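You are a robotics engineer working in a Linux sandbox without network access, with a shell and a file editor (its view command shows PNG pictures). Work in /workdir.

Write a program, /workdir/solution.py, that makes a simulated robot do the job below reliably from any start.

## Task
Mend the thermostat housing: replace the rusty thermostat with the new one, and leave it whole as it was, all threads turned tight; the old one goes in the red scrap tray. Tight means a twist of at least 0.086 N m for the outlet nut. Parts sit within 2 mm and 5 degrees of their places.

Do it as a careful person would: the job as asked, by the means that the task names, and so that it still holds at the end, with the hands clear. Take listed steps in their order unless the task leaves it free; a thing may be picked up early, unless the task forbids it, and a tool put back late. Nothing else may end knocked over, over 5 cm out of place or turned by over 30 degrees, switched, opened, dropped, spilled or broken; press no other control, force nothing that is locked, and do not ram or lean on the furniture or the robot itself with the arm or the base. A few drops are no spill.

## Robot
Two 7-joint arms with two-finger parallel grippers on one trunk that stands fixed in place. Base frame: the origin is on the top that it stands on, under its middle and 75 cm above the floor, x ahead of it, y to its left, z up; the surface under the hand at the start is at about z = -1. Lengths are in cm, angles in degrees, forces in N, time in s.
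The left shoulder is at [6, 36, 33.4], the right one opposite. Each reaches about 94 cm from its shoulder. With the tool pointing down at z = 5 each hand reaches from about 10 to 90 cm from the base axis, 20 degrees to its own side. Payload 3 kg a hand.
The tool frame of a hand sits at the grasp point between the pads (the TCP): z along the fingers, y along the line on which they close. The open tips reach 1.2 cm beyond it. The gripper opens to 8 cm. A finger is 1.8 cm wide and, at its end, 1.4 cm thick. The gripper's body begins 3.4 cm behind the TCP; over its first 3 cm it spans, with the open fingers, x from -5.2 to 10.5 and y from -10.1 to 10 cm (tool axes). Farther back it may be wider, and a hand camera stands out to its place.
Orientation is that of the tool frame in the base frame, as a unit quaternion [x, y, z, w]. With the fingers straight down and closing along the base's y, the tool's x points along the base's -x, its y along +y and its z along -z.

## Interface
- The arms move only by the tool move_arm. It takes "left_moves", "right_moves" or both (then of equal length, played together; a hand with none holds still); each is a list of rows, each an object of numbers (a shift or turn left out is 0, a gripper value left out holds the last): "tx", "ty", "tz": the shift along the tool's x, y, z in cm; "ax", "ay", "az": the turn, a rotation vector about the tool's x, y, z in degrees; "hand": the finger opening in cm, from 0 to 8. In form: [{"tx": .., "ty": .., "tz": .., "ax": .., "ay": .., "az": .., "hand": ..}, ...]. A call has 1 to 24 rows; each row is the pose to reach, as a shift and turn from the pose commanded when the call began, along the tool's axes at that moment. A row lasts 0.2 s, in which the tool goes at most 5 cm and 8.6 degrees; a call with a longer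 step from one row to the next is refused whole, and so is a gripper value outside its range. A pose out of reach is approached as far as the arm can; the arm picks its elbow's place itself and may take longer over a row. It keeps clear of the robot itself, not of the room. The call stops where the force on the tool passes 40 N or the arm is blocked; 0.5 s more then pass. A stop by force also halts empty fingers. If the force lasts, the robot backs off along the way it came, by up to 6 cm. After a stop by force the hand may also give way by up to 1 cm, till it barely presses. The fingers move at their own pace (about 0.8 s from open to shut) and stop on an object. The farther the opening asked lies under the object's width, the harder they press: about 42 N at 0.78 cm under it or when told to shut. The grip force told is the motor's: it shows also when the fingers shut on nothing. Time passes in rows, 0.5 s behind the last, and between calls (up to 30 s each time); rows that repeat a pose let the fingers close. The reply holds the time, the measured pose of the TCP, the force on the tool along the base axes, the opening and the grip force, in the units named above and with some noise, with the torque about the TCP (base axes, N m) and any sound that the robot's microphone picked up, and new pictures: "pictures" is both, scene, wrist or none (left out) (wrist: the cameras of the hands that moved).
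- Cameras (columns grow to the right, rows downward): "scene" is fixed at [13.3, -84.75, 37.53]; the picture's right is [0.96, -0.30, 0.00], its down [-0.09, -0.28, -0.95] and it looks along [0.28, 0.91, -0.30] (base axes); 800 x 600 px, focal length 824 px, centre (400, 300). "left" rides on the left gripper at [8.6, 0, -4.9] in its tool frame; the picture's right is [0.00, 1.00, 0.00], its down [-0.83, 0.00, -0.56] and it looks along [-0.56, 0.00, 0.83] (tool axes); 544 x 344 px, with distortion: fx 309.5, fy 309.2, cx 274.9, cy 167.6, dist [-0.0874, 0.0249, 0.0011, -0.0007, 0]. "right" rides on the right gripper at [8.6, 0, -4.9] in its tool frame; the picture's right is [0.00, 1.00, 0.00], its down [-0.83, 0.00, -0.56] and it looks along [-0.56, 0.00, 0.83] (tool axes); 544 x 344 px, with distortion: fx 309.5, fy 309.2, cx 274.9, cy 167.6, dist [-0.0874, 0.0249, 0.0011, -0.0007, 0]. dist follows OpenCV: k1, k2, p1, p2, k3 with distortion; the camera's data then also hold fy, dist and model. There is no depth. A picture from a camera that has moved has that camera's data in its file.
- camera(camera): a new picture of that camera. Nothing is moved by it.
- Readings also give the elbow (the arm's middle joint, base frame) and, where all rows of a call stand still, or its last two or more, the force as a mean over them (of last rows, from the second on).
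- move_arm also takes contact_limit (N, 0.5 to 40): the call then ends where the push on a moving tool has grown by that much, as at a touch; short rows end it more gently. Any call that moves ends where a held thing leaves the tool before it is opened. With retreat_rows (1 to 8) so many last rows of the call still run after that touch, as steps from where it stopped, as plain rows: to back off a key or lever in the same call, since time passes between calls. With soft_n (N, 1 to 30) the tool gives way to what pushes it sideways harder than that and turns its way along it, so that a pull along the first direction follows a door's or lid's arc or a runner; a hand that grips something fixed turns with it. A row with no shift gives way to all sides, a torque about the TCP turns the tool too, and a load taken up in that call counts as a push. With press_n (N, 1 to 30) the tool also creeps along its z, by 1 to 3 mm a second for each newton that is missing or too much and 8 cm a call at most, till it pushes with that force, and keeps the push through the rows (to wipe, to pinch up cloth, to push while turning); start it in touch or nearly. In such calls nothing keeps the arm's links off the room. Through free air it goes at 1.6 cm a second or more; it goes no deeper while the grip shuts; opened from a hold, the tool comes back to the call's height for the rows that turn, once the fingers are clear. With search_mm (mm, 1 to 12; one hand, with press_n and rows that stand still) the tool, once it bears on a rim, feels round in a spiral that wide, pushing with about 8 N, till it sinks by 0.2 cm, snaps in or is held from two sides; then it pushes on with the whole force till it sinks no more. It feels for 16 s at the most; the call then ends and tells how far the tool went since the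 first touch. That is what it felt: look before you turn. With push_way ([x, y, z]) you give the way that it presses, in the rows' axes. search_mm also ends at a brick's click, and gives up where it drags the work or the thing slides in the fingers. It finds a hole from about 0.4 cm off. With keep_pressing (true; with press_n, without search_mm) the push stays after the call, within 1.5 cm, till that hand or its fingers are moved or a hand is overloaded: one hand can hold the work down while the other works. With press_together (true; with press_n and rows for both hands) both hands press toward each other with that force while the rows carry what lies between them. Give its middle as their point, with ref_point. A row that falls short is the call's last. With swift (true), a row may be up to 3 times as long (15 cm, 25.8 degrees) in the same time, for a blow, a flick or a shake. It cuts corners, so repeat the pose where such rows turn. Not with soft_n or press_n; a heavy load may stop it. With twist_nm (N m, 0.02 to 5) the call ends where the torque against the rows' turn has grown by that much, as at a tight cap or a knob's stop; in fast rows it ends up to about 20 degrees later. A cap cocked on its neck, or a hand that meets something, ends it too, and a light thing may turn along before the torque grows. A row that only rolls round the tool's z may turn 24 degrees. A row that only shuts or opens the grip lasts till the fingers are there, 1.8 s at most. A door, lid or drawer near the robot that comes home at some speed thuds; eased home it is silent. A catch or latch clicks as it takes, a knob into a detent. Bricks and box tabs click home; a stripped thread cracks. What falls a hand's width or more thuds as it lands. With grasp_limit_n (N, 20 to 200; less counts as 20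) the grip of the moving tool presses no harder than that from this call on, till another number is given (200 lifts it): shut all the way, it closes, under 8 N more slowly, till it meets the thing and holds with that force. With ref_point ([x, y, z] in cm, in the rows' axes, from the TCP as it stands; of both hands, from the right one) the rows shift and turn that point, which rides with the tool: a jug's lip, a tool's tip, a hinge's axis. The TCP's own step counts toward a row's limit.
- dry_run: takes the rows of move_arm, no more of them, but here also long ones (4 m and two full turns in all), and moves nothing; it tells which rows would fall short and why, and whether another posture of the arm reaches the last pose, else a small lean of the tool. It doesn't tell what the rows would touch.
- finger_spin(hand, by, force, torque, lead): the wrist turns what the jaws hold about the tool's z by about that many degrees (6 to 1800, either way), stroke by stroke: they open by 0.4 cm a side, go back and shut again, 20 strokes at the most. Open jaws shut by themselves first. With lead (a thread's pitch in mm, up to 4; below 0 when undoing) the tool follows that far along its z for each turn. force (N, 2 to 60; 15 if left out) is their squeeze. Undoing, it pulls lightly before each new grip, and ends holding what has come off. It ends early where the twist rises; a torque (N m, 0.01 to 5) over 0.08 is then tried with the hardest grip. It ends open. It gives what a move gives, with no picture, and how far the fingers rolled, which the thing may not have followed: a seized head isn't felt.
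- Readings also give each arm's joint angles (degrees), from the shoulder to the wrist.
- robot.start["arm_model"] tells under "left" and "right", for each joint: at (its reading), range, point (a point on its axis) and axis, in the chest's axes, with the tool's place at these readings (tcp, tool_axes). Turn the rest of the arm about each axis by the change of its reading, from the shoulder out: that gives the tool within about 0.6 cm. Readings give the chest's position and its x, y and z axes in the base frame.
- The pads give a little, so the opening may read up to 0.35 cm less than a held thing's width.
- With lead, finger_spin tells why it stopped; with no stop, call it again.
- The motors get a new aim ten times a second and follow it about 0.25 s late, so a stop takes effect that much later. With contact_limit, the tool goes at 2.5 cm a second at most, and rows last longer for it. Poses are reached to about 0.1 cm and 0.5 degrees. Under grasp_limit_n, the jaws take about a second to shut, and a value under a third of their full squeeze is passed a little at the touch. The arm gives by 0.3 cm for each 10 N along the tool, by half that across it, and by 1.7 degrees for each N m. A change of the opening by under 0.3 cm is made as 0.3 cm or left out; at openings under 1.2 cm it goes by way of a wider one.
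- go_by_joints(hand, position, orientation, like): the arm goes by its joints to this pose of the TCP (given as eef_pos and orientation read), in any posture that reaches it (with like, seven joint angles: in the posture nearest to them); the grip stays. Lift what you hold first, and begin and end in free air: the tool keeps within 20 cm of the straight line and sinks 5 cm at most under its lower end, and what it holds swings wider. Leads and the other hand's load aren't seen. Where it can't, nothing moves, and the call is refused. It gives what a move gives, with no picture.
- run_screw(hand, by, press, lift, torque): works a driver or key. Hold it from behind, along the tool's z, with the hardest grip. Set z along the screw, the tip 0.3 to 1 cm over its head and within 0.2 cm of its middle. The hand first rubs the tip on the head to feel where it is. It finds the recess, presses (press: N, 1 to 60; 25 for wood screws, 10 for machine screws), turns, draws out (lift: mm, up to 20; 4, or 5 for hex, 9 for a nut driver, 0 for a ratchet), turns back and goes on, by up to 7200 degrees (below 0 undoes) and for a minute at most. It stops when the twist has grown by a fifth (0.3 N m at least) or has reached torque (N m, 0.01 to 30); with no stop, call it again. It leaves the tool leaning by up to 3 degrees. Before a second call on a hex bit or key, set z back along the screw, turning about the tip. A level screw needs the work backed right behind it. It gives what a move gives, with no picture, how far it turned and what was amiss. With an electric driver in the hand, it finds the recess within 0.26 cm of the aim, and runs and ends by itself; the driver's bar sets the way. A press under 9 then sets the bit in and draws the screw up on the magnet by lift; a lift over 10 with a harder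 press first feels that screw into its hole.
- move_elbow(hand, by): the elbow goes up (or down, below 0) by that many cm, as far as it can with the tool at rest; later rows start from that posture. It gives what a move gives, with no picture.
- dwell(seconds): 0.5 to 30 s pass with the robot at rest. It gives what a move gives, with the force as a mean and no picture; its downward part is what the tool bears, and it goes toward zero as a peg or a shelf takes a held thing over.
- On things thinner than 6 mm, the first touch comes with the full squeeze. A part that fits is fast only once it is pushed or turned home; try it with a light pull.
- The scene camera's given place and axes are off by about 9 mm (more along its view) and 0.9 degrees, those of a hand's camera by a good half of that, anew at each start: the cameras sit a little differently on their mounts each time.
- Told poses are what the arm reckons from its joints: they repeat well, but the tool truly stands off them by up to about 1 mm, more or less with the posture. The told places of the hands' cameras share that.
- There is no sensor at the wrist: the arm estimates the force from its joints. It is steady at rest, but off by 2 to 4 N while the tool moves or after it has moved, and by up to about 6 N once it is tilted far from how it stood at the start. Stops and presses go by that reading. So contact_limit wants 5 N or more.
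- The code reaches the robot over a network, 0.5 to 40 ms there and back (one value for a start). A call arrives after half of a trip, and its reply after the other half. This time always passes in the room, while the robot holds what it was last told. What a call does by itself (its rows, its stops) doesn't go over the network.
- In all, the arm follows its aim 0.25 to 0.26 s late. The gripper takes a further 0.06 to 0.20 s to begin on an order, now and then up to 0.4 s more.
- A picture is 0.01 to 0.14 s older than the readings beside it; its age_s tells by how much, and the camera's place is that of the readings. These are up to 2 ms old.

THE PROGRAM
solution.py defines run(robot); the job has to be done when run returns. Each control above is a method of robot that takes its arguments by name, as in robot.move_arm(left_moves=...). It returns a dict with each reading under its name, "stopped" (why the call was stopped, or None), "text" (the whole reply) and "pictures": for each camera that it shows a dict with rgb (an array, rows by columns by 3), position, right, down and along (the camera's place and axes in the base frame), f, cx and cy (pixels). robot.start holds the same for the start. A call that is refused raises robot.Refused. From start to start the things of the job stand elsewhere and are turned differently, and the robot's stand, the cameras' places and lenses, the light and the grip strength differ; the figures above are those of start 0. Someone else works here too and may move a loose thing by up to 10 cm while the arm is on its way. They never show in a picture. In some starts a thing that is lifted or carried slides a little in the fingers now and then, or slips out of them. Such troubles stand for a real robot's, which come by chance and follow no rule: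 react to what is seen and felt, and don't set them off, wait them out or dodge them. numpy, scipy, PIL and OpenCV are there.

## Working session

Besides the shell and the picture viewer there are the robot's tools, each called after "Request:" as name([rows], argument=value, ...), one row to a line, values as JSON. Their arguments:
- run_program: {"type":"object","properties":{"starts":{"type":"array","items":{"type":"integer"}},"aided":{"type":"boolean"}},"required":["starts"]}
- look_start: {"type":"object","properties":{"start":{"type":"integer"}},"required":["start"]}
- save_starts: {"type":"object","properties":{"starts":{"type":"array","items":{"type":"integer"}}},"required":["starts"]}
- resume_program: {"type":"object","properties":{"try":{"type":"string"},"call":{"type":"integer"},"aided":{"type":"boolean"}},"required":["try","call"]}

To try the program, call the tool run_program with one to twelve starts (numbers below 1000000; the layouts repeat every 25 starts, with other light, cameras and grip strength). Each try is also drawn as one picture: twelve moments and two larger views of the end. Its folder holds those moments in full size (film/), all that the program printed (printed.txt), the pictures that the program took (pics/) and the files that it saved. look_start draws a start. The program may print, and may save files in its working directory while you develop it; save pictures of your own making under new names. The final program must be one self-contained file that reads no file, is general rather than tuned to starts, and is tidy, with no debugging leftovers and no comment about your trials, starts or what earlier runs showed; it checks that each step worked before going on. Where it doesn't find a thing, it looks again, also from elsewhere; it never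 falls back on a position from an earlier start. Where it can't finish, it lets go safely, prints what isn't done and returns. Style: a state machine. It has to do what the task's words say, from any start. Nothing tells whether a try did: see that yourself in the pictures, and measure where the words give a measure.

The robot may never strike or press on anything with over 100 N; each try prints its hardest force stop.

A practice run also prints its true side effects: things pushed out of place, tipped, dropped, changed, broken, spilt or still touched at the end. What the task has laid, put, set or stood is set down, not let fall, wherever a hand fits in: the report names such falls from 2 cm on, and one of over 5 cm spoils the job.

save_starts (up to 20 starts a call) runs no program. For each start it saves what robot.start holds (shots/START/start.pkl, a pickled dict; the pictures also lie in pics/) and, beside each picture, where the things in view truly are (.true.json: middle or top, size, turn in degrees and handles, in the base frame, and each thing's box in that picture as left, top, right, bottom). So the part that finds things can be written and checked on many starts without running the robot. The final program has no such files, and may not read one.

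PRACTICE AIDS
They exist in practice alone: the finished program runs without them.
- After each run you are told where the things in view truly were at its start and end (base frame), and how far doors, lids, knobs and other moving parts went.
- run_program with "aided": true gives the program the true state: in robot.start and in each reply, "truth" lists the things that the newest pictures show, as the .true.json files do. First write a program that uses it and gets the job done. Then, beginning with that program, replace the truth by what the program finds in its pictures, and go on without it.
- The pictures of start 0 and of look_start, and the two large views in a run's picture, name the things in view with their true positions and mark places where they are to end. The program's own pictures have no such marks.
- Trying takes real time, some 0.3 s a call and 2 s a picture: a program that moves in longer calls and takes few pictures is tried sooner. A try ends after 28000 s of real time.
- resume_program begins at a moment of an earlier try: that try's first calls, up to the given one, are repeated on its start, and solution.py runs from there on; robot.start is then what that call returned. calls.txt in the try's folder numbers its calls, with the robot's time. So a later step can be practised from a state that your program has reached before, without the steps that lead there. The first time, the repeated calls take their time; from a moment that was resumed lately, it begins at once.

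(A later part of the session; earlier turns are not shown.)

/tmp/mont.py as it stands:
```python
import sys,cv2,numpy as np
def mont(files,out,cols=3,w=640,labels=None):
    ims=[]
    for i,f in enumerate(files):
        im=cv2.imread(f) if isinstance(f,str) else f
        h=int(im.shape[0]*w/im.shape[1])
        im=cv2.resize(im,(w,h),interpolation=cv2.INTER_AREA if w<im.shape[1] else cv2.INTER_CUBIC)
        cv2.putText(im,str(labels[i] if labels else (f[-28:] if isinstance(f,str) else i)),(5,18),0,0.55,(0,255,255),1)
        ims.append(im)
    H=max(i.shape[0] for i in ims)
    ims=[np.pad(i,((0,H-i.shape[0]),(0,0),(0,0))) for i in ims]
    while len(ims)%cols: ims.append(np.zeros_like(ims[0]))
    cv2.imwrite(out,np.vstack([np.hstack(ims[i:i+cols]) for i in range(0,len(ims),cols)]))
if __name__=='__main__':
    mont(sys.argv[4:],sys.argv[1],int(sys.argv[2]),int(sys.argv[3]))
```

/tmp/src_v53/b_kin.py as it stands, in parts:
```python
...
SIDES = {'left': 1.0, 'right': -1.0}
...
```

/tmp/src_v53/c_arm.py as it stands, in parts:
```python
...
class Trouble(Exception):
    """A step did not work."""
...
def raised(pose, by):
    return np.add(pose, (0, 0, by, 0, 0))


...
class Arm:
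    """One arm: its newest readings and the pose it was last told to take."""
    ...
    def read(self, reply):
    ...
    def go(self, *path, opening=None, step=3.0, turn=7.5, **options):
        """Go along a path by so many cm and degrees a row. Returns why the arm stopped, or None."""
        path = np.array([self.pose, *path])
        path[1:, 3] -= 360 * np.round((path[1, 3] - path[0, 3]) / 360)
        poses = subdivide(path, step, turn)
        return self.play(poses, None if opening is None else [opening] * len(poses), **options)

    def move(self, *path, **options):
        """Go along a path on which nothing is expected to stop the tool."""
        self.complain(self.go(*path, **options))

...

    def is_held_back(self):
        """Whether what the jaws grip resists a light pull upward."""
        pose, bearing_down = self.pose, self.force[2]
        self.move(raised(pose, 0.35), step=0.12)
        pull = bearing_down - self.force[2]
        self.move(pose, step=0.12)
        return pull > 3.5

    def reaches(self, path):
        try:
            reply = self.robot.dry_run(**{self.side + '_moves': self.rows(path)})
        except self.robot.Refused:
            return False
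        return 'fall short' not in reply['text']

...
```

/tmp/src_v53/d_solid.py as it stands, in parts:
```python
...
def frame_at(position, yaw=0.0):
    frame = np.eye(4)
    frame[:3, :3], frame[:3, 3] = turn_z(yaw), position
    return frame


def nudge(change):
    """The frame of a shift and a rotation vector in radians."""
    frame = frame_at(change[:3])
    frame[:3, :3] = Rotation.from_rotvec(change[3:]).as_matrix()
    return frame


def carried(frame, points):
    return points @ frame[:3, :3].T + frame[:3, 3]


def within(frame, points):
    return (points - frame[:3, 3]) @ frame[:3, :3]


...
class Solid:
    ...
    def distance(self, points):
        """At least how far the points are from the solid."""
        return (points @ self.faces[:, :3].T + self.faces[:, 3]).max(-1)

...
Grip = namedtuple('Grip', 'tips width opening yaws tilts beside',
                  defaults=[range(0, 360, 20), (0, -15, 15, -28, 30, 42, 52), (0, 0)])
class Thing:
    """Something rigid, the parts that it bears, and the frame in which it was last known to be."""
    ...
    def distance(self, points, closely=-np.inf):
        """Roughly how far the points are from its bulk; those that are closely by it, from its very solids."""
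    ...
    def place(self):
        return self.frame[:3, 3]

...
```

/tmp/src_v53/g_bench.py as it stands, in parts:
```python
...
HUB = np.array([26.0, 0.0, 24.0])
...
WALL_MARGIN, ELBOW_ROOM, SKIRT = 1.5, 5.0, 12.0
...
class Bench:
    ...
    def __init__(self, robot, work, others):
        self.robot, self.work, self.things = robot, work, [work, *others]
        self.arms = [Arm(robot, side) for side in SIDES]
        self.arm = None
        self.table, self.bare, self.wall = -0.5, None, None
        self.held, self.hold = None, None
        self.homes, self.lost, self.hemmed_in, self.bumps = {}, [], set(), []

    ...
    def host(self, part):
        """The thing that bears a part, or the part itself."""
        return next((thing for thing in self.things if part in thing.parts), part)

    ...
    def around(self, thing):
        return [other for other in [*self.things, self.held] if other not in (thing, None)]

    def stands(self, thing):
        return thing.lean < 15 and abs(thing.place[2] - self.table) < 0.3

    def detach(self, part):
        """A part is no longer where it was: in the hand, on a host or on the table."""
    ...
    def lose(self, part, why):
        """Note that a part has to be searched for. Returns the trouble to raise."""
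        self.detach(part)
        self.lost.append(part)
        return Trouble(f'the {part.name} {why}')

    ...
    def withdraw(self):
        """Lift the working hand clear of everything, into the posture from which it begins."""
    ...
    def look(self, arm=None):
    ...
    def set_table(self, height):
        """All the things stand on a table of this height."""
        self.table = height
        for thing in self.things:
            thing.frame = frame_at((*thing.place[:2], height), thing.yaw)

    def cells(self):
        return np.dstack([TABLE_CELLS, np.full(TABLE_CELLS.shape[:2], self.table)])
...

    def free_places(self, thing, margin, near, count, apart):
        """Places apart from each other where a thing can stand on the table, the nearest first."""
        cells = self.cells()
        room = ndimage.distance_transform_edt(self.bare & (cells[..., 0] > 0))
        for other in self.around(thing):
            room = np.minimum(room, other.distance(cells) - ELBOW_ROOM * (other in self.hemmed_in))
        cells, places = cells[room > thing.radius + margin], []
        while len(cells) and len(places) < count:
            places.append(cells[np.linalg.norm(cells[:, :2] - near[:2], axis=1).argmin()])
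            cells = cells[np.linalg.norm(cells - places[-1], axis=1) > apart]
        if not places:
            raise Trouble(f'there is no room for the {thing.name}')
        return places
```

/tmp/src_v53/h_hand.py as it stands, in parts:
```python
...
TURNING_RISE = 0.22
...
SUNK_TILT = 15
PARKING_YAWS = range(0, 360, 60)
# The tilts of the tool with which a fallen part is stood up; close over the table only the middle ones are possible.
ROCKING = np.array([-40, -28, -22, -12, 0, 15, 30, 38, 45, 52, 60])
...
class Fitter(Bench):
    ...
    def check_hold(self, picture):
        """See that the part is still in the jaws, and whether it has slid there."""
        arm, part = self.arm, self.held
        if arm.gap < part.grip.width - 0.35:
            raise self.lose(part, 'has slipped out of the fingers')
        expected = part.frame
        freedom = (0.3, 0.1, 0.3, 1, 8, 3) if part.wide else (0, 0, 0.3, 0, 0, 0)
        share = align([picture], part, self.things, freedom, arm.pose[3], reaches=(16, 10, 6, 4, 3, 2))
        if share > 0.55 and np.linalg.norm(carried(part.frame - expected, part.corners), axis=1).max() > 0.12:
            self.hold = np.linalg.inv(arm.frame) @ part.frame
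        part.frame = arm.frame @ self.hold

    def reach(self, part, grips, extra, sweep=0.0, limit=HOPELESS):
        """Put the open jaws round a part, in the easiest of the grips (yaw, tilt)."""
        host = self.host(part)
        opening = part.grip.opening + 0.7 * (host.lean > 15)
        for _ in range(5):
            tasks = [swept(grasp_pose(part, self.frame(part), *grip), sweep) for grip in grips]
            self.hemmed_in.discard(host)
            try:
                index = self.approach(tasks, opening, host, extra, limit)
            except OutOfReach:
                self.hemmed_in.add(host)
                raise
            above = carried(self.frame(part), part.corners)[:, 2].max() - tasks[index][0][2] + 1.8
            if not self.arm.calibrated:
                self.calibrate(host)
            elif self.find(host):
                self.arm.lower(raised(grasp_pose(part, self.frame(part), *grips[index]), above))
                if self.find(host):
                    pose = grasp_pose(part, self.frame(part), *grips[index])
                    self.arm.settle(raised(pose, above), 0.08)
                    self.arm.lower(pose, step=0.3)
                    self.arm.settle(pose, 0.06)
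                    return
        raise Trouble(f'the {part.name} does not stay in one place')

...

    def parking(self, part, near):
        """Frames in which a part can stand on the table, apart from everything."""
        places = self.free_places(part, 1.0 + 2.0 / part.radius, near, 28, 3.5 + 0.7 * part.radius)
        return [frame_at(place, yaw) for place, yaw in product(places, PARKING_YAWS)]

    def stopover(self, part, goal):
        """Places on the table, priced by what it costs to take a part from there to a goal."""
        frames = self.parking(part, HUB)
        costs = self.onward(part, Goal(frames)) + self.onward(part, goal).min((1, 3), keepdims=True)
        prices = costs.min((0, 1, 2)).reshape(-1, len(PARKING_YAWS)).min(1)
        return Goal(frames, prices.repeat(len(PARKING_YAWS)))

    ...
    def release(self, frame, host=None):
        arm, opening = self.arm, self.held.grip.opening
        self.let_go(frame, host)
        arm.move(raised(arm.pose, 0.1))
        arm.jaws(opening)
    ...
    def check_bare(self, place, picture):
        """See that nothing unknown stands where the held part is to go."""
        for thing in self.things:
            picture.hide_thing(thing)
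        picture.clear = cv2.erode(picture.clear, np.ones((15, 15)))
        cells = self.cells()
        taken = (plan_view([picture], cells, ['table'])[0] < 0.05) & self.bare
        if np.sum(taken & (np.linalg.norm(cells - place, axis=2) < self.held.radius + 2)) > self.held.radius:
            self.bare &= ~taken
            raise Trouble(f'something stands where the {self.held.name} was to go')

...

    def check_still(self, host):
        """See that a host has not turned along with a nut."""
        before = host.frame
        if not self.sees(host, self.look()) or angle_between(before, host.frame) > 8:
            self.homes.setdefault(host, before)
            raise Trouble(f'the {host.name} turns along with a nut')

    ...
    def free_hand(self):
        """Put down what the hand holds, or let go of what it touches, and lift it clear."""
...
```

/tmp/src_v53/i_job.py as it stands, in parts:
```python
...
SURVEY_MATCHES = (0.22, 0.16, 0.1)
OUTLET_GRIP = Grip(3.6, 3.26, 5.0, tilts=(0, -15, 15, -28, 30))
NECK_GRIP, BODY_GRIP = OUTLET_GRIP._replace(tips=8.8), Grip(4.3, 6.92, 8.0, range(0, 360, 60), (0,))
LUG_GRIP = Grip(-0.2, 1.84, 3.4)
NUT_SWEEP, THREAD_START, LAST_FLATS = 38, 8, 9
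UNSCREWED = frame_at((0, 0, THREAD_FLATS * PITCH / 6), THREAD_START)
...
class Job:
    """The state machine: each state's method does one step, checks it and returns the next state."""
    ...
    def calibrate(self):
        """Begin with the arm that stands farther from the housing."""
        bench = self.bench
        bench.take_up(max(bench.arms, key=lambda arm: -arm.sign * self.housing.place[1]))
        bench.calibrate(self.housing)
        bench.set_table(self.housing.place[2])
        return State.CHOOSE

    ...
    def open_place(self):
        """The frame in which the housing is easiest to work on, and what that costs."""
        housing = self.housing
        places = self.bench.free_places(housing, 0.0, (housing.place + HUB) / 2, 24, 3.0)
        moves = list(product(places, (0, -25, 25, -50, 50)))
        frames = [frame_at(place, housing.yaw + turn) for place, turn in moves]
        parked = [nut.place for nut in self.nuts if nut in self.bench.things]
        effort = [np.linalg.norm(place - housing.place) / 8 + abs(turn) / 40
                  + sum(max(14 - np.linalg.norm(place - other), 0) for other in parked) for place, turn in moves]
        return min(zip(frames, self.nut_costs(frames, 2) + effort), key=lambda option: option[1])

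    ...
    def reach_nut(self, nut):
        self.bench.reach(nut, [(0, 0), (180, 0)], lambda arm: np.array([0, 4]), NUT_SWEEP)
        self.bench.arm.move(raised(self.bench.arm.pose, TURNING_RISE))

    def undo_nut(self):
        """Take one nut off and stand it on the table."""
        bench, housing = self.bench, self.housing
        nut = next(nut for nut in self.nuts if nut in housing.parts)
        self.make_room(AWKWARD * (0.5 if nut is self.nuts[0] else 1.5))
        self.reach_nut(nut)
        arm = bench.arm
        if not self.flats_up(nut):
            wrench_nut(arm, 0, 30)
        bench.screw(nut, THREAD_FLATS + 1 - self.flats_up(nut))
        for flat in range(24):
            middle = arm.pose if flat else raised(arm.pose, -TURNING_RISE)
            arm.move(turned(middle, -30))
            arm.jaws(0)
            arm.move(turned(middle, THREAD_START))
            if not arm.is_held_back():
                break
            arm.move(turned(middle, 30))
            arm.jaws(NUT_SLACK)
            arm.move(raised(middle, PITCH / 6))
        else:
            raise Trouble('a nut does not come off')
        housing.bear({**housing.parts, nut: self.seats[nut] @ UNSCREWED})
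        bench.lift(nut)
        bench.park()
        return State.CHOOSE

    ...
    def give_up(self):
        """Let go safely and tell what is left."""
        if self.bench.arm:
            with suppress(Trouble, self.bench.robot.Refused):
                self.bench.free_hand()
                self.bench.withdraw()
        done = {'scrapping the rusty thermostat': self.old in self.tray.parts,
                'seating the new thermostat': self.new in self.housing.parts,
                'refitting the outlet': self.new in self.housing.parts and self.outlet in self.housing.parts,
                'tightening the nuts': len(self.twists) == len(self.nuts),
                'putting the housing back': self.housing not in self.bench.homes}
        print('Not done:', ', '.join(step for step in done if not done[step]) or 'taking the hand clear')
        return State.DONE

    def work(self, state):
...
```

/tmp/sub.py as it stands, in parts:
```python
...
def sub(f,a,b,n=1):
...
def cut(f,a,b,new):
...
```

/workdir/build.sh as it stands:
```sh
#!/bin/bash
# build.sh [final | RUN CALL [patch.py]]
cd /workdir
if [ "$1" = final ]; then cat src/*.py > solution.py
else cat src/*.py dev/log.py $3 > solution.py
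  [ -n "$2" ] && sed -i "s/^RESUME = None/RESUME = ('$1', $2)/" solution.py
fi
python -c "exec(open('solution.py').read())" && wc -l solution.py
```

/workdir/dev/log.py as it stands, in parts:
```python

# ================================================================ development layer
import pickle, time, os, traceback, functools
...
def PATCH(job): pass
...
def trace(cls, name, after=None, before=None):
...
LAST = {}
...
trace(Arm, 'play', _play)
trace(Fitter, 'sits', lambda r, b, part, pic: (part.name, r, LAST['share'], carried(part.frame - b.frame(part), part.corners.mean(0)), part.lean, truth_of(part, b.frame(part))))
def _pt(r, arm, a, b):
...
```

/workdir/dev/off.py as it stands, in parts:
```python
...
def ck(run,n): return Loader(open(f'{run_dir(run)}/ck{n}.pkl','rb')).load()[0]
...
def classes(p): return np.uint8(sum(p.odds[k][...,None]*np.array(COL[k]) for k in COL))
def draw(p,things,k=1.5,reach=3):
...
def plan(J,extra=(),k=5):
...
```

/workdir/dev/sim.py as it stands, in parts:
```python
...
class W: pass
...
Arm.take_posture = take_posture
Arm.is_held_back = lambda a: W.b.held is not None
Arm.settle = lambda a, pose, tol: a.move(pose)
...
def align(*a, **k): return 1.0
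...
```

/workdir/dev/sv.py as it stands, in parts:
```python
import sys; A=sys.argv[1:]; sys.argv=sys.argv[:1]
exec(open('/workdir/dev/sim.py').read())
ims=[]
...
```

```bash
cd /workdir && cat dev/p1.py | head -50; for d in runs/04[3-8]_*; do echo "== $d"; tail -n +1 $d/printed.txt | cut -c1-200 | head -14; done; for f in $(grep -l "passed its limit" runs/0[345]*/log.txt); do echo $f $(grep "TROUBLE.*passed its limit" $f | sed 's/the .* arm stopped.*limit at//; s/(the read.*//' | head -3); done
```

```text
def PATCH(job):
    new = Job(P)
    for a, b in zip([job.housing, job.outlet, job.old, job.new, *job.nuts], [new.housing, new.outlet, new.old, new.new, *new.nuts]):
        a.grip, a.own_solids = b.grip, b.own_solids; a.bear(a.parts)
    job.seats.update({a: new.seats[b] for a, b in zip(job.nuts, new.nuts)})
    job.twists, job.interrupted, job.failures = {}, None, Counter()
    for a in job.bench.arms: a.calibrated = a is job.bench.arm
    job.bench.bare = job.bench.bare > 0
PATIENCE = 1
== runs/043_start414
1229.4 [26.64, 5.25, 8.4] [-0.5, 8.3, 19.1] [-0.11, 0.25, 0.06] 1.23 [14.1, 6.1, 38.2, 161.0, -15.3, 14.2, -16.8] None
1230.1 [26.64, 5.24, 8.4] [-1.6, 7.8, 19.4] [0.02, 0.28, 0.1] 1.23 [14.0, 6.1, 38.3, 160.9, -15.8, 14.3, -17.8] None
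1230.8 [26.65, 5.24, 8.4] [-1.3, 8.2, 18.4] [-0.07, 0.16, 0.16] 1.23 [13.4, 6.2, 38.8, 161.0, -15.2, 14.3, -19.8] None
1231.6 [26.65, 5.23, 8.4] [-1.7, 7.7, 18.8] [0.02, 0.11, 0.24] 1.23 [13.4, 6.2, 38.8, 160.9, -15.7, 14.4, -20.6] None
1232.4 [26.66, 5.22, 8.39] [0.0, 9.1, 19.1] [-0.01, 0.16, 0.12] 1.23 [12.9, 6.3, 39.3, 160.9, -15.5, 14.3, -22.5] None
1233.1 [26.66, 5.2, 8.4] [1.9, 7.1, 17.1] [-0.15, 0.32, 0.29] 1.23 [12.9, 6.3, 39.3, 160.8, -16.2, 14.4, -23.3] None
1233.8 [26.68, 5.17, 8.39] [0.7, 5.4, 17.5] [-0.02, 0.29, 0.32] 1.23 [12.2, 6.4, 40.0, 160.9, -15.6, 14.3, -25.7] None
1234.5 [26.68, 5.17, 8.38] [1.4, 5.5, 16.3] [-0.04, 0.22, 0.42] 1.23 [12.1, 6.4, 40.0, 160.9, -16.1, 14.3, -26.4] None
1235.2 [26.68, 5.16, 8.38] [0.7, 4.9, 16.0] [-0.19, 0.07, 0.43] 1.23 [11.9, 6.5, 40.2, 160.6, -16.3, 14.8, -27.9] None
1236.0 [26.68, 5.15, 8.38] [1.2, 5.2, 17.1] [-0.11, 0.25, 0.45] 1.23 [12.0, 6.5, 40.1, 160.6, -16.8, 14.8, -28.5] None
1236.7 [26.68, 5.15, 8.39] [0.6, 6.6, 17.0] [-0.2, 0.23, 0.39] 1.26 [11.5, 6.5, 40.5, 160.7, -16.8, 14.5, -30.4] None
1237.4 [26.69, 5.14, 8.38] [-1.0, 2.7, 16.4] [-0.14, 0.26, 0.46] 1.26 [11.2, 6.6, 40.8, 160.6, -17.0, 14.8, -31.8] None
1238.1 [26.69, 5.12, 8.38] [-0.9, 4.5, 17.4] [-0.07, 0.35, 0.42] 1.26 [11.1, 6.6, 40.8, 160.6, -17.5, 14.8, -32.9] None
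1238.8 [26.69, 5.12, 8.38] [-1.6, 4.8, 17.6] [-0.12, 0.37, 0.28] 1.26 [10.4, 6.7, 41.5, 160.7, -16.9, 14.5, -34.8] None
== runs/044_start414
1229.4 [26.64, 5.25, 8.4] [-0.5, 8.3, 19.1] 0.06 1.23 
1230.1 [26.66, 5.18, 8.39] [-0.9, 8.2, 18.7] 0.28 1.23 
1230.8 [26.67, 5.15, 8.39] [-1.7, 3.8, 18.7] 0.32 1.26 
1231.8 [26.63, 5.05, 8.37] [-1.6, 2.3, 17.5] 0.52 1.34 
1232.5 [26.64, 5.03, 8.37] [-3.3, 1.1, 18.5] 0.16 1.26 
1233.2 [26.65, 5.05, 8.37] [2.2, 1.7, 13.9] 0.21 1.23 
1234.0 [26.66, 5.05, 8.37] [3.2, 2.3, 14.4] 0.19 1.23 
1234.7 [26.65, 5.03, 8.37] [-0.6, 0.8, 15.4] 0.4 1.23 
1235.4 [26.64, 5.02, 8.37] [-2.8, -0.7, 16.3] 0.38 1.26 
1236.2 [26.61, 5.0, 8.37] [-0.2, -1.8, 15.7] 0.16 1.34 
1236.9 [26.65, 5.05, 8.37] [-0.7, 0.3, 16.0] 0.12 1.26 
1237.6 [26.65, 5.03, 8.37] [2.1, 1.6, 15.5] 0.05 1.23 
1238.3 [26.67, 5.03, 8.37] [2.6, 3.0, 13.9] -0.16 1.23 
== runs/045_start414
-83.67629851300234 1229.4 [26.64, 5.25, 8.4] [-0.5, 8.3, 19.1] 0.06 1.23 
0 -63 -83 1230.2 [26.58, 5.19, 8.39] [-0.6, -1.1, 3.7] -0.06 1.23 the force on the tool passed its limit at 78 N (the readings are from after the stop); the commanded
0 -98 -85 1231.2 [26.61, 5.17, 8.4] [-0.2, -0.4, 2.1] 0.11 1.23 the force on the tool changed by as much as was asked; the commanded pose now lies on the row's line
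1 -61 -82 1232.1 [26.6, 5.17, 8.4] [1.0, 0.3, 2.0] 0.03 1.23 the force on the tool changed by as much as was asked; the commanded pose now lies on the row's line
1 -98 -83 1233.0 [26.6, 5.16, 8.4] [-0.1, 0.4, 0.8] 0.15 1.23 the force on the tool changed by as much as was asked; the commanded pose now lies on the row's line
2 -62 -83 1233.9 [26.61, 5.14, 8.41] [4.1, -1.8, -0.1] 0.15 1.23 the force on the tool changed by as much as was asked; the commanded pose now lies on the row's line
2 -95 -84 1234.9 [26.58, 5.15, 8.37] [-1.2, -0.1, 1.5] 0.25 1.23 the force on the tool changed by as much as was asked; the commanded pose now lies on the row's line
3 -64 -80 1235.9 [26.58, 5.15, 8.37] [1.2, -0.1, 1.2] 0.09 1.23 the force on the tool changed by as much as was asked; the commanded pose now lies on the row's line
3 -94 -81 1236.8 [26.53, 5.12, 8.36] [-0.5, 0.4, -0.2] 0.09 1.26 the force on the tool changed by as much as was asked; the commanded pose now lies on the row's line
4 -63 -80 1237.7 [26.54, 5.13, 8.36] [2.1, 0.0, 0.1] 0.12 1.26 the force on the tool changed by as much as was asked; the commanded pose now lies on the row's line
4 -92 -80 1238.6 [26.49, 5.16, 8.27] [-0.5, -0.2, -0.9] 0.07 1.26 the force on the tool changed by as much as was asked; the commanded pose now lies on the row's line
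5 -64 -77 1239.6 [26.51, 5.17, 8.25] [0.4, -0.1, 1.3] 0.14 1.26 the force on the tool changed by as much as was asked; the commanded pose now lies on the row's line
5 -95 -79 1240.5 [26.48, 5.17, 8.23] [-0.4, 1.4, -0.3] 0.39 1.26 the force on the tool changed by as much as was asked; the commanded pose now lies on the row's line
6 -62 -78 1241.4 [26.47, 5.17, 8.23] [0.7, -0.2, 0.0] 0.08 1.26 the force on the tool changed by as much as was asked; the commanded pose now lies on the row's line
== runs/046_start414
-83.7 1256.0 ['-83.4/12', '-83.5/14', '-83.0/17', '-83.2/12', '-83.0/15'] [-125.0, -125.0, 7.0, 30.0]
-78 1282.6 ['-77.7/14', '-77.1/14', '-78.0/20', '-77.2/9', '-77.8/21'] [-125.0, -125.0, 12.0, 30.0]
-70 1309.2 ['-69.2/14', '-69.9/12', '-69.3/14', '-69.3/18', '-69.6/15'] [-125.0, -125.0, 20.0, 30.0]
-80 1335.9 ['-79.6/12', '-79.5/17', '-79.5/12', '-79.3/16', '-79.3/16'] [-125.0, -125.0, 11.0, 30.0]
-82 1363.4 ['-81.8/18', '-81.2/16', '-81.8/15', '-81.6/2!row 24 76 N ', '-81.4/14'] [-124.0, -124.0, 9.0, 30.0]
-83.7 1390.0 ['-83.1/14', '-83.2/17', '-83.4/13', '-83.0/17', '-83.3/11'] [-124.0, -124.0, 6.0, 30.0]
-85 1416.6 ['-84.5/13', '-84.5/12', '-84.5/13', '-84.7/13', '-84.2/12'] [-124.0, -124.0, 6.0, 30.0]
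-87 1443.2 ['-86.6/16', '-86.5/14', '-86.7/18', '-86.3/13', '-86.7/17'] [-124.0, -124.0, 3.0, 30.0]
-90 1469.8 ['-89.5/14', '-89.4/10', '-89.5/17', '-89.4/16', '-89.6/16'] [-124.0, -124.0, 0.0, 30.0]
== runs/047_start414
fast 1263.2 -83/2!row 2 (78 N  -83/2!row 6 (40 N  -92/9 -92/8 -92/10 -87/5!row 22 118 N -91/11 -92/16 [-125.0, -125.0, -2.0, 30.0] [26.76, 4.99, 8.06]
stop 1290.3 -85/13 -84/13 -84/1!row 5 (81 N  -84/2!row 1 (70 N  -81/1!row 10 66 N  -83/2!row 13 60 N  -84/14 -85/-0!row 16 111 N [-125.0, -124.0, 5.0, 30.0] [26.78, 4.97, 8.05]
fast 1326.6 -85/2!row 13 44 N  -91/15 -92/12 -83/2!row 23 63 N  -85/0!row 17 66 N  -92/14 -92/15 -88/1!row 14 66 N  [-125.0, -124.0, 3.0, 30.0] [26.89, 4.84, 8.06]
stop 1364.5 -84/14 -84/13 -84/13 -84/2!row 8 (82 N  -84/14 -84/12 -84/3!row 18 50 N  -84/9 [-125.0, -124.0, 6.0, 30.0] [26.94, 4.83, 8.06]
fast0 1407.1 -92/6 -92/-1 -92/4 -92/5 -92/1 -92/3 -92/6 -92/-0 [-126.0, -124.0, -2.0, 30.0] [26.94, 4.82, 8.07]
== runs/048_start414
0 1292.3 -0 -0 1 0 -0 0!-84 63 N  -0 -1 0 1 1 0 [-126.0, -126.0, -1.0, 30.0] [26.52, 5.15, 8.39]
4 1356.8 4 1 5 5 1!-87 81 N  1 2!-90 60 N  2 2!-87 85 N  1!-90 50 N  1 2 [-128.0, -128.0, 1.0, 30.0] [26.38, 5.12, 8.38]
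7 1418.9 2!-90 44 N  5 4 3!-90 82 N  2 4 5 5 8 5 4!-90 110 N 0 [-129.0, -128.0, 2.0, 30.0] [26.26, 4.88, 8.41]
Traceback (most recent call last):
  File "solution.py", line 15, in run
    out.append(f"{r['left_wrist_force'][2]:.0f}"+((f'!{yaw(r):.0f} '+r['stopped'].split(' at ')[1][:5]) if r['stopped'] else ''))
                                                                     ~~~~~~~~~~~~~~~~~~~~~~~~~~^^^
IndexError: list index out of range
runs/034_start211/log.txt 236 537 TROUBLE in scrap_old 40 N 243 544 TROUBLE in scrap_old 57 N 250 550 TROUBLE in scrap_old 40 N
runs/034_start216/log.txt 195 411 TROUBLE in undo_nut the nut cannot be turned: stopped in row 13 (left hand): the force on the tool passed its limit at 40 N
runs/034_start217/log.txt 844 1357 TROUBLE in wrench_nut 79 N
runs/038_start300/log.txt
runs/038_start306/log.txt 340 663 TROUBLE in approach 93 N 358 689 TROUBLE in approach 40 N 374 711 TROUBLE in approach 118 N
runs/038_start308/log.txt
runs/042_start411/log.txt 991 1536 TROUBLE in approach 40 N
runs/042_start414/log.txt 780 1230 TROUBLE in wrench_nut 64 N
runs/051_start504/log.txt 1329 1982 TROUBLE in approach 53 N
runs/051_start513/log.txt
runs/052_start621/log.txt 48 61 TROUBLE in wrench_nut 44 N
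```

```bash
cd /workdir && grep "=====" runs/052_start609/log.txt | sed 's/=========//' | tr '\n' ';' | sed 's/  */ /g'; echo; dev/tr.sh 052_start623 1 8 14 150; cat > /tmp/e.py <<'EOF'
exec(open('/tmp/sub.py').read())
cut('src/c_arm.py','    def is_held_back','    def reaches','')
sub('src/h_hand.py','''    def check_still(self, host):''','''    def is_threaded(self, host):
        """Whether the gripped nut is on its thread: it resists a short pull, or a longer one tips its host."""
        arm = self.arm
        pose, bearing_down = arm.pose, arm.force[2]
        arm.move(raised(pose, 0.35), step=0.12)
        threaded = bearing_down - arm.force[2] > 3.5
        if not threaded:
            arm.move(raised(pose, 1.0), step=0.2)
            tipped = Thing(host.name, host.solids, host.frame)
            align([self.look()], tipped, self.around(host), (0.3, 0.3, 0.5, 5, 5, 3), reaches=(24, 16, 10, 6, 4, 3))
            threaded = tipped.lean > 2.5
        arm.move(pose, step=0.12)
        return threaded

    def check_still(self, host):''')
sub('src/i_job.py','arm.is_held_back()','bench.is_threaded(housing)',0)
sub('dev/sim.py','Arm.is_held_back = lambda a: W.b.held is not None','Fitter.is_threaded = lambda a, h: W.b.held is not None')
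sub('dev/log.py',"trace(Fitter, 'sits',","trace(Fitter, 'is_threaded', lambda r, b, h: (r, LAST['share'], LAST['frame'][:3, 3] - h.place, np.degrees(np.arccos(min(LAST['frame'][2, 2], 1)))))\ntrace(Fitter, 'sits',")
cut('src/h_hand.py','        expected = part.frame\n','    def reach(self','''        expected = part.frame
        freedom = (0.3, 0.1, 0.3, 1, 8, 3) if part.wide else (0, 0, 0.3, 0, 0, 0)
        for swivel in SWIVELS if part.wide else [0]:
            part.frame = arm.frame @ nudge([0, 0, 0, 0, np.radians(swivel), 0]) @ self.hold
            share = align([picture], part, self.things, freedom, arm.pose[3], reaches=(16, 10, 6, 4, 3, 2))
            if share > (0.7 if swivel else 0.55):
                if np.linalg.norm(carried(part.frame - expected, part.corners), axis=1).max() > 0.12:
                    self.hold = np.linalg.inv(arm.frame) @ part.frame
                break
        part.frame = arm.frame @ self.hold

''')
sub('src/h_hand.py','and whether it has slid there.','and whether it has slid or swivelled there.')
sub('src/h_hand.py','''PARKING_YAWS = range(0, 360, 60)
''','''PARKING_YAWS, SWIVELS = range(0, 360, 60), (0, -12, 12, -24, 24)
''')
sub('src/i_job.py','''NECK_GRIP, BODY_GRIP = OUTLET_GRIP._replace(tips=8.8), Grip(4.3, 6.92, 8.0, range(0, 360, 60), (0,))
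LUG_GRIP = Grip(-0.2, 1.84, 3.4)
''','''NECK_GRIP, BODY_GRIP = Grip(8.8, 3.26, 5.0, tilts=(0, -15, 15)), Grip(4.3, 6.92, 8.0, range(0, 360, 60), (0,))
''')
sub('src/i_job.py','''OUTLET_GRIP = Grip(3.6, 3.26, 5.0, tilts=(0, -15, 15, -28, 30))''','''OUTLET_GRIP, LUG_GRIP = Grip(3.6, 3.26, 5.0, tilts=(0, -15, 15, -28, 30)), Grip(-0.2, 1.84, 3.4)''')
# reserved site
sub('src/g_bench.py','''        self.arms = [Arm(robot, side) for side in SIDES]
''','''        self.workplace = Thing('workplace', work.solids)
        self.arms = [Arm(robot, side) for side in SIDES]
''')
sub('src/g_bench.py','self.held, self.hold = None, None','self.held, self.hold, self.origins = None, None, []')
cut('src/g_bench.py','    def free_places',None,'''    def free_places(self, thing, margin, near, count, apart):
        """Places apart from each other where a thing can stand on the table, the nearest first.

        The place where the work was last worked on is kept free for it.
        """
        cells = self.cells()
        room = ndimage.distance_transform_edt(self.bare & (cells[..., 0] > 0))
        for other in self.around(thing) + [self.workplace] * (thing is not self.work):
            room = np.minimum(room, other.distance(cells) - ELBOW_ROOM * (other in self.hemmed_in))
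        cells, places = cells[room > thing.radius + margin], []
        while len(cells) and len(places) < count:
            places.append(cells[np.linalg.norm(cells[:, :2] - near[:2], axis=1).argmin()])
            cells = cells[np.linalg.norm(cells - places[-1], axis=1) > apart]
        return places
''')
sub('src/g_bench.py','''            thing.frame = frame_at((*thing.place[:2], height), thing.yaw)
''','''            thing.frame = frame_at((*thing.place[:2], height), thing.yaw)
        self.workplace.frame = self.work.frame
''')
cut('src/h_hand.py','    def parking(self','    def stopover','''    def parking(self, part, near):
        """Frames in which a part can stand on the table: where it was taken from, and apart from everything."""
        places = self.free_places(part, 1.0 + 2.0 / part.radius, near, 28, 3.5 + 0.7 * part.radius)
        frames = self.origins * (part is self.held) + [frame_at(*option) for option in product(places, PARKING_YAWS)]
        if not frames:
            raise Trouble(f'there is no room for the {part.name}')
        return frames

''')
sub('src/h_hand.py','''        self.detach(part)
        spin =''','''        self.detach(part)
        self.origins = [frame_at(part.place, arm.pose[3])] if self.stands(part) else []
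        spin =''')
sub('src/h_hand.py','''            self.bare &= ~taken
''','''            self.bare, self.origins = self.bare & ~taken, []
''')
sub('src/i_job.py','''        places = self.bench.free_places(housing, 0.0, (housing.place + HUB) / 2, 24, 3.0)''','''        places = [housing.place, *self.bench.free_places(housing, 0.0, (housing.place + HUB) / 2, 24, 3.0)]''')
sub('src/i_job.py','''        self.bench.arm.move(raised(self.bench.arm.pose, TURNING_RISE))
''','''        self.bench.arm.move(raised(self.bench.arm.pose, TURNING_RISE))
        self.bench.workplace.frame = self.housing.frame
''')
sub('src/i_job.py','''        if self.bench.arm:
            with suppress(Trouble, self.bench.robot.Refused):
                self.bench.free_hand()
                self.bench.withdraw()
''','''        bench = self.bench
        for step in (bench.free_hand, bench.lay_down, bench.withdraw) if bench.arm else ():
            with suppress(Trouble, bench.robot.Refused):
                step()
''')
sub('src/i_job.py',"self.housing not in self.bench.homes}","self.housing not in bench.homes}")
open('src/h_hand.py','a').write('''
    def lay_down(self):
        """Lower what the hand still holds onto whatever is under it, and let go."""
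        if self.held:
            self.arm.go(raised(self.arm.pose, self.table - self.arm.pose[2]), step=0.5, contact_limit=8)
            self.release(self.arm.frame @ self.hold)
''')
open('dev/p1.py','w').write('''def PATCH(job):
    b = job.bench
    if not hasattr(b, 'workplace'): b.workplace, b.origins = Thing('workplace', Job(P).housing.solids, job.housing.frame), []
''')
EOF
python /tmp/e.py; awk 'length>120{print FILENAME": "FNR}' src/*.py; ./build.sh 052_start622 783 dev/p1.py
```

```text
 0 0 survey cpu 0; 14 17 calibrate cpu 4; 33 47 undo_nut cpu 5; 94 331 undo_nut cpu 7; 153 598 undo_nut cpu 9; 211 835 remove_outlet cpu 10; 223 849 recover cpu 12; 225 850 recover cpu 12; 227 852 search cpu 12; 272 902 stand_up cpu 26; 297 941 scrap_old cpu 27; 322 969 fit_new cpu 29; 391 1053 fit_outlet cpu 38; 424 1091 fit_nut cpu 39; 460 1135 tighten_nut cpu 40; 609 1415 fit_nut cpu 42; 638 1448 tighten_nut cpu 43; 777 1706 fit_nut cpu 45; 806 1736 tighten_nut cpu 46; 981 2050 finish cpu 49;
  37     52   sees housing True 0.9 [16.14  9.94 -0.82] -151.19 
  39     53   sees housing True 0.91 [16.13  9.95 -0.82] -151.18 
  40     54   settle [ 0.01 -0.03 -0.06] [-0.1   0.11] F [-1.9 -0.3  1.8]
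  42     57   settle [-0.01 -0.03 -0.03] [-0.22  0.11] F [-2.1 -1.   0.8]
  44     58   grasp housing 3.23 33.1 [-0.01  0.    9.97] F [-2.2 -1.3  1.7]
  46     59   check_hold housing 0.92 gap 3.23 fit [ 0.06 -0.02  9.9 ] [-0.  0.  0.] hold [-0.01  0.    9.97]  
  49     62   approach right [ 26.    10.    10.67 208.62   0.11] cost r1 q [  43.   17.   22.  137.  -14.   28. -133.]
  50     62   check_hold housing 0.92 gap 3.23 fit [0.01 0.01 9.95] [-0.1  0.1  0.1] hold [-0.01  0.    9.97]  
  50     62   TROUBLE in undo_nut something stands where the housing was to go
UNDO_NUT: something stands where the housing was to go
  50     62  recover ========= cpu 7
  52     63   check_hold housing 0.92 gap 3.23 fit [0.03 0.01 9.94] [-0.1  0.1  0.1] hold [-0.01  0.    9.97]  
  55     65   approach right [ 25.    15.    10.66 180.     0.11] cost r1 q [  51.   22.   18.  129.  -13.   31. -101.]
  56     65   check_hold housing 0.91 gap 3.23 fit [-0.    0.01  9.96] [-0.1  0.   0.1] hold [-0.01  0.    9.97]  
  58     66   check_hold housing 0.91 gap 3.23 fit [0.03 0.02 9.98] [-0.1  0.1  0.1] hold [-0.01  0.    9.97]  
  59     68   go [ 0.08 -0.04  0.13] F [-0.7 -1.4 -3.8] 3.23
  63     71   sees housing True 0.9 [25.1  14.91 -0.82] -179.91 
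  63     71  undo_nut ========= cpu 8
  66     78   approach right [20.1  14.91 12.88  0.09  0.  ] cost l9 r2 r2 q [ 82.  16.  -8. 132.   4.  32.  72.]
  67     78   sees housing True 0.74 [25.07 14.89 -0.82] -179.75 
  69     80   sees housing True 0.84 [25.12 14.87 -0.82] -179.76 
  70     81   settle [ 0.05 -0.06 -0.02] [-0.12 -0.23] F [-2.8 -2.9  0.4]
  72     83   settle [-0.   -0.05 -0.  ] [-0.12 -0.23] F [-2.7 -2.2  2.4]
2028 solution.py
```

Request:
resume_program(try="052_start622", call=783)

```text
start 622: the program ran to its end; ended at 1607 s after 280 calls; force stops 0; side effects: none; picture: runs/053_start622/film.png
truly, at the start (base frame, cm): thermostat housing middle [19.7, -18.5, 3.9], turned -153.0 degrees; new thermostat middle [22.0, -38.8, 1.8], turned -160.0 degrees; water outlet middle [20.9, -20.0, 7.9], turned -153.0 degrees; outlet nut middle [23.1, -14.7, 7.5], turned -153.0 degrees; outlet nut middle [15.4, -18.6, 7.5], turned -153.0 degrees; scrap top [15.1, 9.8, 0.1], turned -78.0 degrees; leaflet middle [42.9, -1.2, 13.0], turned -81.0 degrees
truly, at the end (base frame, cm): thermostat housing middle [19.8, -18.4, 3.9], turned -153.0 degrees; water outlet middle [21.0, -19.9, 7.9], turned -153.0 degrees; outlet nut middle [22.7, -23.2, 7.5], turned -36.0 degrees; outlet nut middle [23.2, -14.5, 7.5], turned -37.0 degrees; outlet nut middle [15.5, -18.5, 7.5], turned 81.0 degrees; rusty thermostat middle [15.5, 7.8, 2.2], turned -48.0 degrees; scrap top [15.1, 9.8, 0.1], turned -78.0 degrees; leaflet middle [42.9, -1.2, 13.0], turned -81.0 degrees; red scrap tray middle [15.1, 9.8, 1.2], turned -78.0 degrees
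Done. Twists of the nuts: 0.17 N m, 0.12 N m, 0.17 N m
```

```bash
cd /workdir && export OMP_NUM_THREADS=1 OPENBLAS_NUM_THREADS=1; grep "is_threaded\|TROUBLE" runs/053*/log.txt | cut -c1-150; cat > /tmp/t2.py <<'EOF'
exec(open('/workdir/dev/off.py').read())
p,T,l=look('052_start623',50); ims=[draw(p,T,1.0),classes(p)]
P=[cv2.resize(plan(ck('052_start623',n)),(544,374)) for n in (33,63)]
cv2.imwrite('/workdir/view/m.png',np.vstack([np.hstack(ims),np.hstack(P)]))
EOF
python /tmp/t2.py
```

```text
 783      0    TROUBLE in approach no hand gets there l2 r4 l3 r229 l10 l11 r12
 846   1345   is_threaded True 0.95 [-5.    0.18  7.95] 0.57
```

View /workdir/view/m.png

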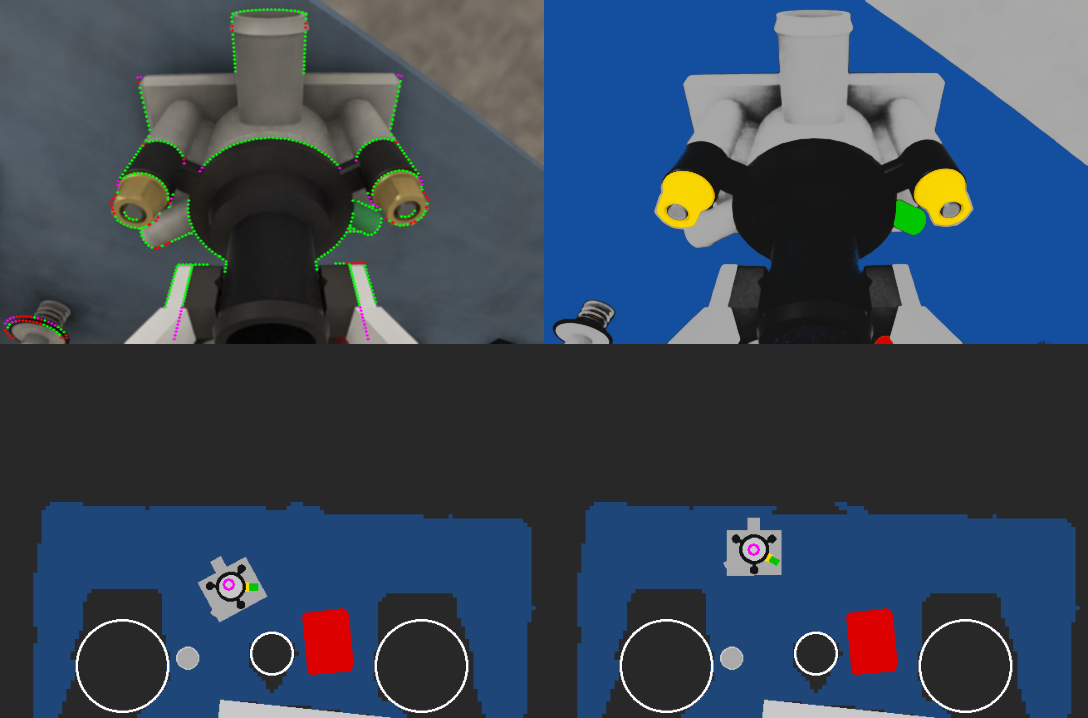

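```bash
cd /workdir && ./build.sh 052_start622 783 dev/p1.py && sed -i 's/threaded = bearing_down - arm.force\[2\] > 3.5/threaded = False/' solution.py && grep -c "threaded = False" solution.py
```

```text
2028 solution.py
1
```

Request:
resume_program(try="052_start622", call=783)

```text
start 622: the program ran to its end; ended at 1569 s after 235 calls; force stops 0; side effects: none; picture: runs/054_start622/film.png
truly, at the start (base frame, cm): thermostat housing middle [19.7, -18.5, 3.9], turned -153.0 degrees; new thermostat middle [22.0, -38.8, 1.8], turned -160.0 degrees; water outlet middle [20.9, -20.0, 7.9], turned -153.0 degrees; outlet nut middle [23.1, -14.7, 7.5], turned -153.0 degrees; outlet nut middle [15.4, -18.6, 7.5], turned -153.0 degrees; scrap top [15.1, 9.8, 0.1], turned -78.0 degrees; leaflet middle [42.9, -1.2, 13.0], turned -81.0 degrees
truly, at the end (base frame, cm): thermostat housing middle [19.7, -18.4, 3.9], turned -153.0 degrees; water outlet middle [21.0, -19.9, 7.9], turned -153.0 degrees; outlet nut middle [22.7, -23.2, 7.5], turned -36.0 degrees; outlet nut middle [23.1, -14.6, 7.5], turned -38.0 degrees; outlet nut middle [15.4, -18.5, 7.5], turned 81.0 degrees; rusty thermostat middle [15.5, 7.8, 2.2], turned -48.0 degrees; scrap top [15.1, 9.8, 0.1], turned -78.0 degrees; leaflet middle [42.9, -1.2, 13.0], turned -81.0 degrees; red scrap tray middle [15.1, 9.8, 1.2], turned -78.0 degrees
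Done. Twists of the nuts: 0.17 N m, 0.12 N m, 0.18 N m
```

```bash
cd /workdir && grep -B14 -A6 "is_threaded" runs/054*/log.txt | cut -c1-150
```

```text
 825   1325   grasp nut 1.25 36.8 [ 0.02 -0.    1.51] F [-2.2 -1.2  0.4]
 827   1326   check_hold nut 0.92 gap 1.25 fit [ 0.02 -0.    1.52] [ 0.  0. -0.] hold [ 0.02 -0.    1.51]  
 830   1332   approach left [ 19.39 -11.83  13.54   6.06   0.  ] cost l16 l23 q [ 85.  11. -10. 138.   4.  32.  77.]
 831   1332   check_hold nut 0.93 gap 1.25 fit [ 0.02 -0.    1.52] [ 0.  0. -0.] hold [ 0.02 -0.    1.51]  
 831   1332   sees housing True 0.9 [ 24.32 -12.02  -0.17] -61.82 
 833   1334   check_hold nut 1.0 gap 1.25 fit [ 0.02 -0.    1.47] [-0.  0. -0.] hold [ 0.02 -0.    1.51]  
 833   1334   sees housing True 0.91 [ 24.34 -12.04  -0.17] -61.85 
 842   1341   settle [ 0.03 -0.02  0.  ] [-0.19 -0.23] F [-1.2 -1.4 -0.3]
 843   1343   go [-0.03  0.03  0.1 ] F [-3.1  2.   6.3] 1.25
 844   1343   check_hold nut 0.95 gap 1.25 fit [ 0.02 -0.    1.47] [-0.  0. -0.] hold [ 0.02 -0.    1.51]  
 846   1346    go [ 0.01  0.03 -0.27] F [-3.4 -0.6 -6.9] 1.25
 847   1347    go [-0.06  0.05 -0.31] F [-0.2  0.2 -8. ] 1.25
 848   1347    check_hold nut 1.0 gap 1.25 fit [ 0.02 -0.    1.52] [ 0. -0. -0.] hold [ 0.02 -0.    1.51]  
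 849   1350    go [-0.    0.01  0.03] F [-1.8  3.5  2.1] 1.25
 849   1350   is_threaded True 0.86 [-0.51  0.13  0.46] 2.91
 851   1352  tighten_nut ========= cpu 8
 856   1379   sees housing True 0.9 [ 24.22 -12.05  -0.17] -62.38 
 861   1405   sees housing True 0.91 [ 24.22 -12.08  -0.17] -62.83 
 866   1430   sees housing True 0.9 [ 24.24 -12.16  -0.17] -63.07 
 869   1435    go [0.03 0.02 0.43] F [-2.6  3.3 10.7] 1.22
 876   1440    go [-0.    0.07 -0.06] F [-1.7 -1.6 -1.3] 1.82
```

```bash
cd /workdir && cat > /tmp/e.py <<'EOF'
exec(open('/tmp/sub.py').read())
sub('src/h_hand.py','''            threaded = tipped.lean > 2.5
''','''            threaded = carried(tipped.frame, within(host.frame, pose[:3]))[2] > pose[2] + 0.4
''')
sub('dev/log.py',"LAST['frame'][:3, 3] - h.place,","carried(LAST['frame'], within(h.frame, b.arm.pose[:3])) - b.arm.pose[:3],")
EOF
python /tmp/e.py; export OMP_NUM_THREADS=1 OPENBLAS_NUM_THREADS=1; (python dev/sim.py same 1 0,6,17,21 & python dev/sim.py same 1 20,25,26,35; wait); ./build.sh "" "" dev/drop.py;  cp -r src /tmp/src_v55
```

```text
20 L21 OK g15 d1 worst 31 hard 1 cpu 32 [1x STAND_UP: no hand gets there] 
25 L1 OK g12 d1 worst 27 hard 0 cpu 19 [1x FIT_NUT: no hand gets there] 
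0 L0 FAIL g17 d1 worst 31 hard 1 cpu 87 [9x FIT_NUT: no hand gets there] 
26 L2 OK g16 d1 worst 28 hard 0 cpu 39 [1x STAND_UP: no hand gets there] 
35 L12 OK g14 d1 worst 26 hard 0 cpu 30 [1x FIT_NUT: no hand gets there] 
6 L6 OK g18 d1 worst 23 hard 0 cpu 43 [1x STAND_UP: no hand gets there] 
17 L18 OK g14 d1 worst 22 hard 0 cpu 28 [1x FIT_NUT: no hand gets there] 
21 L22 FAIL g13 d1 worst 31 hard 1 cpu 29 [9x STAND_UP: no hand gets there] 
2050 solution.py
```

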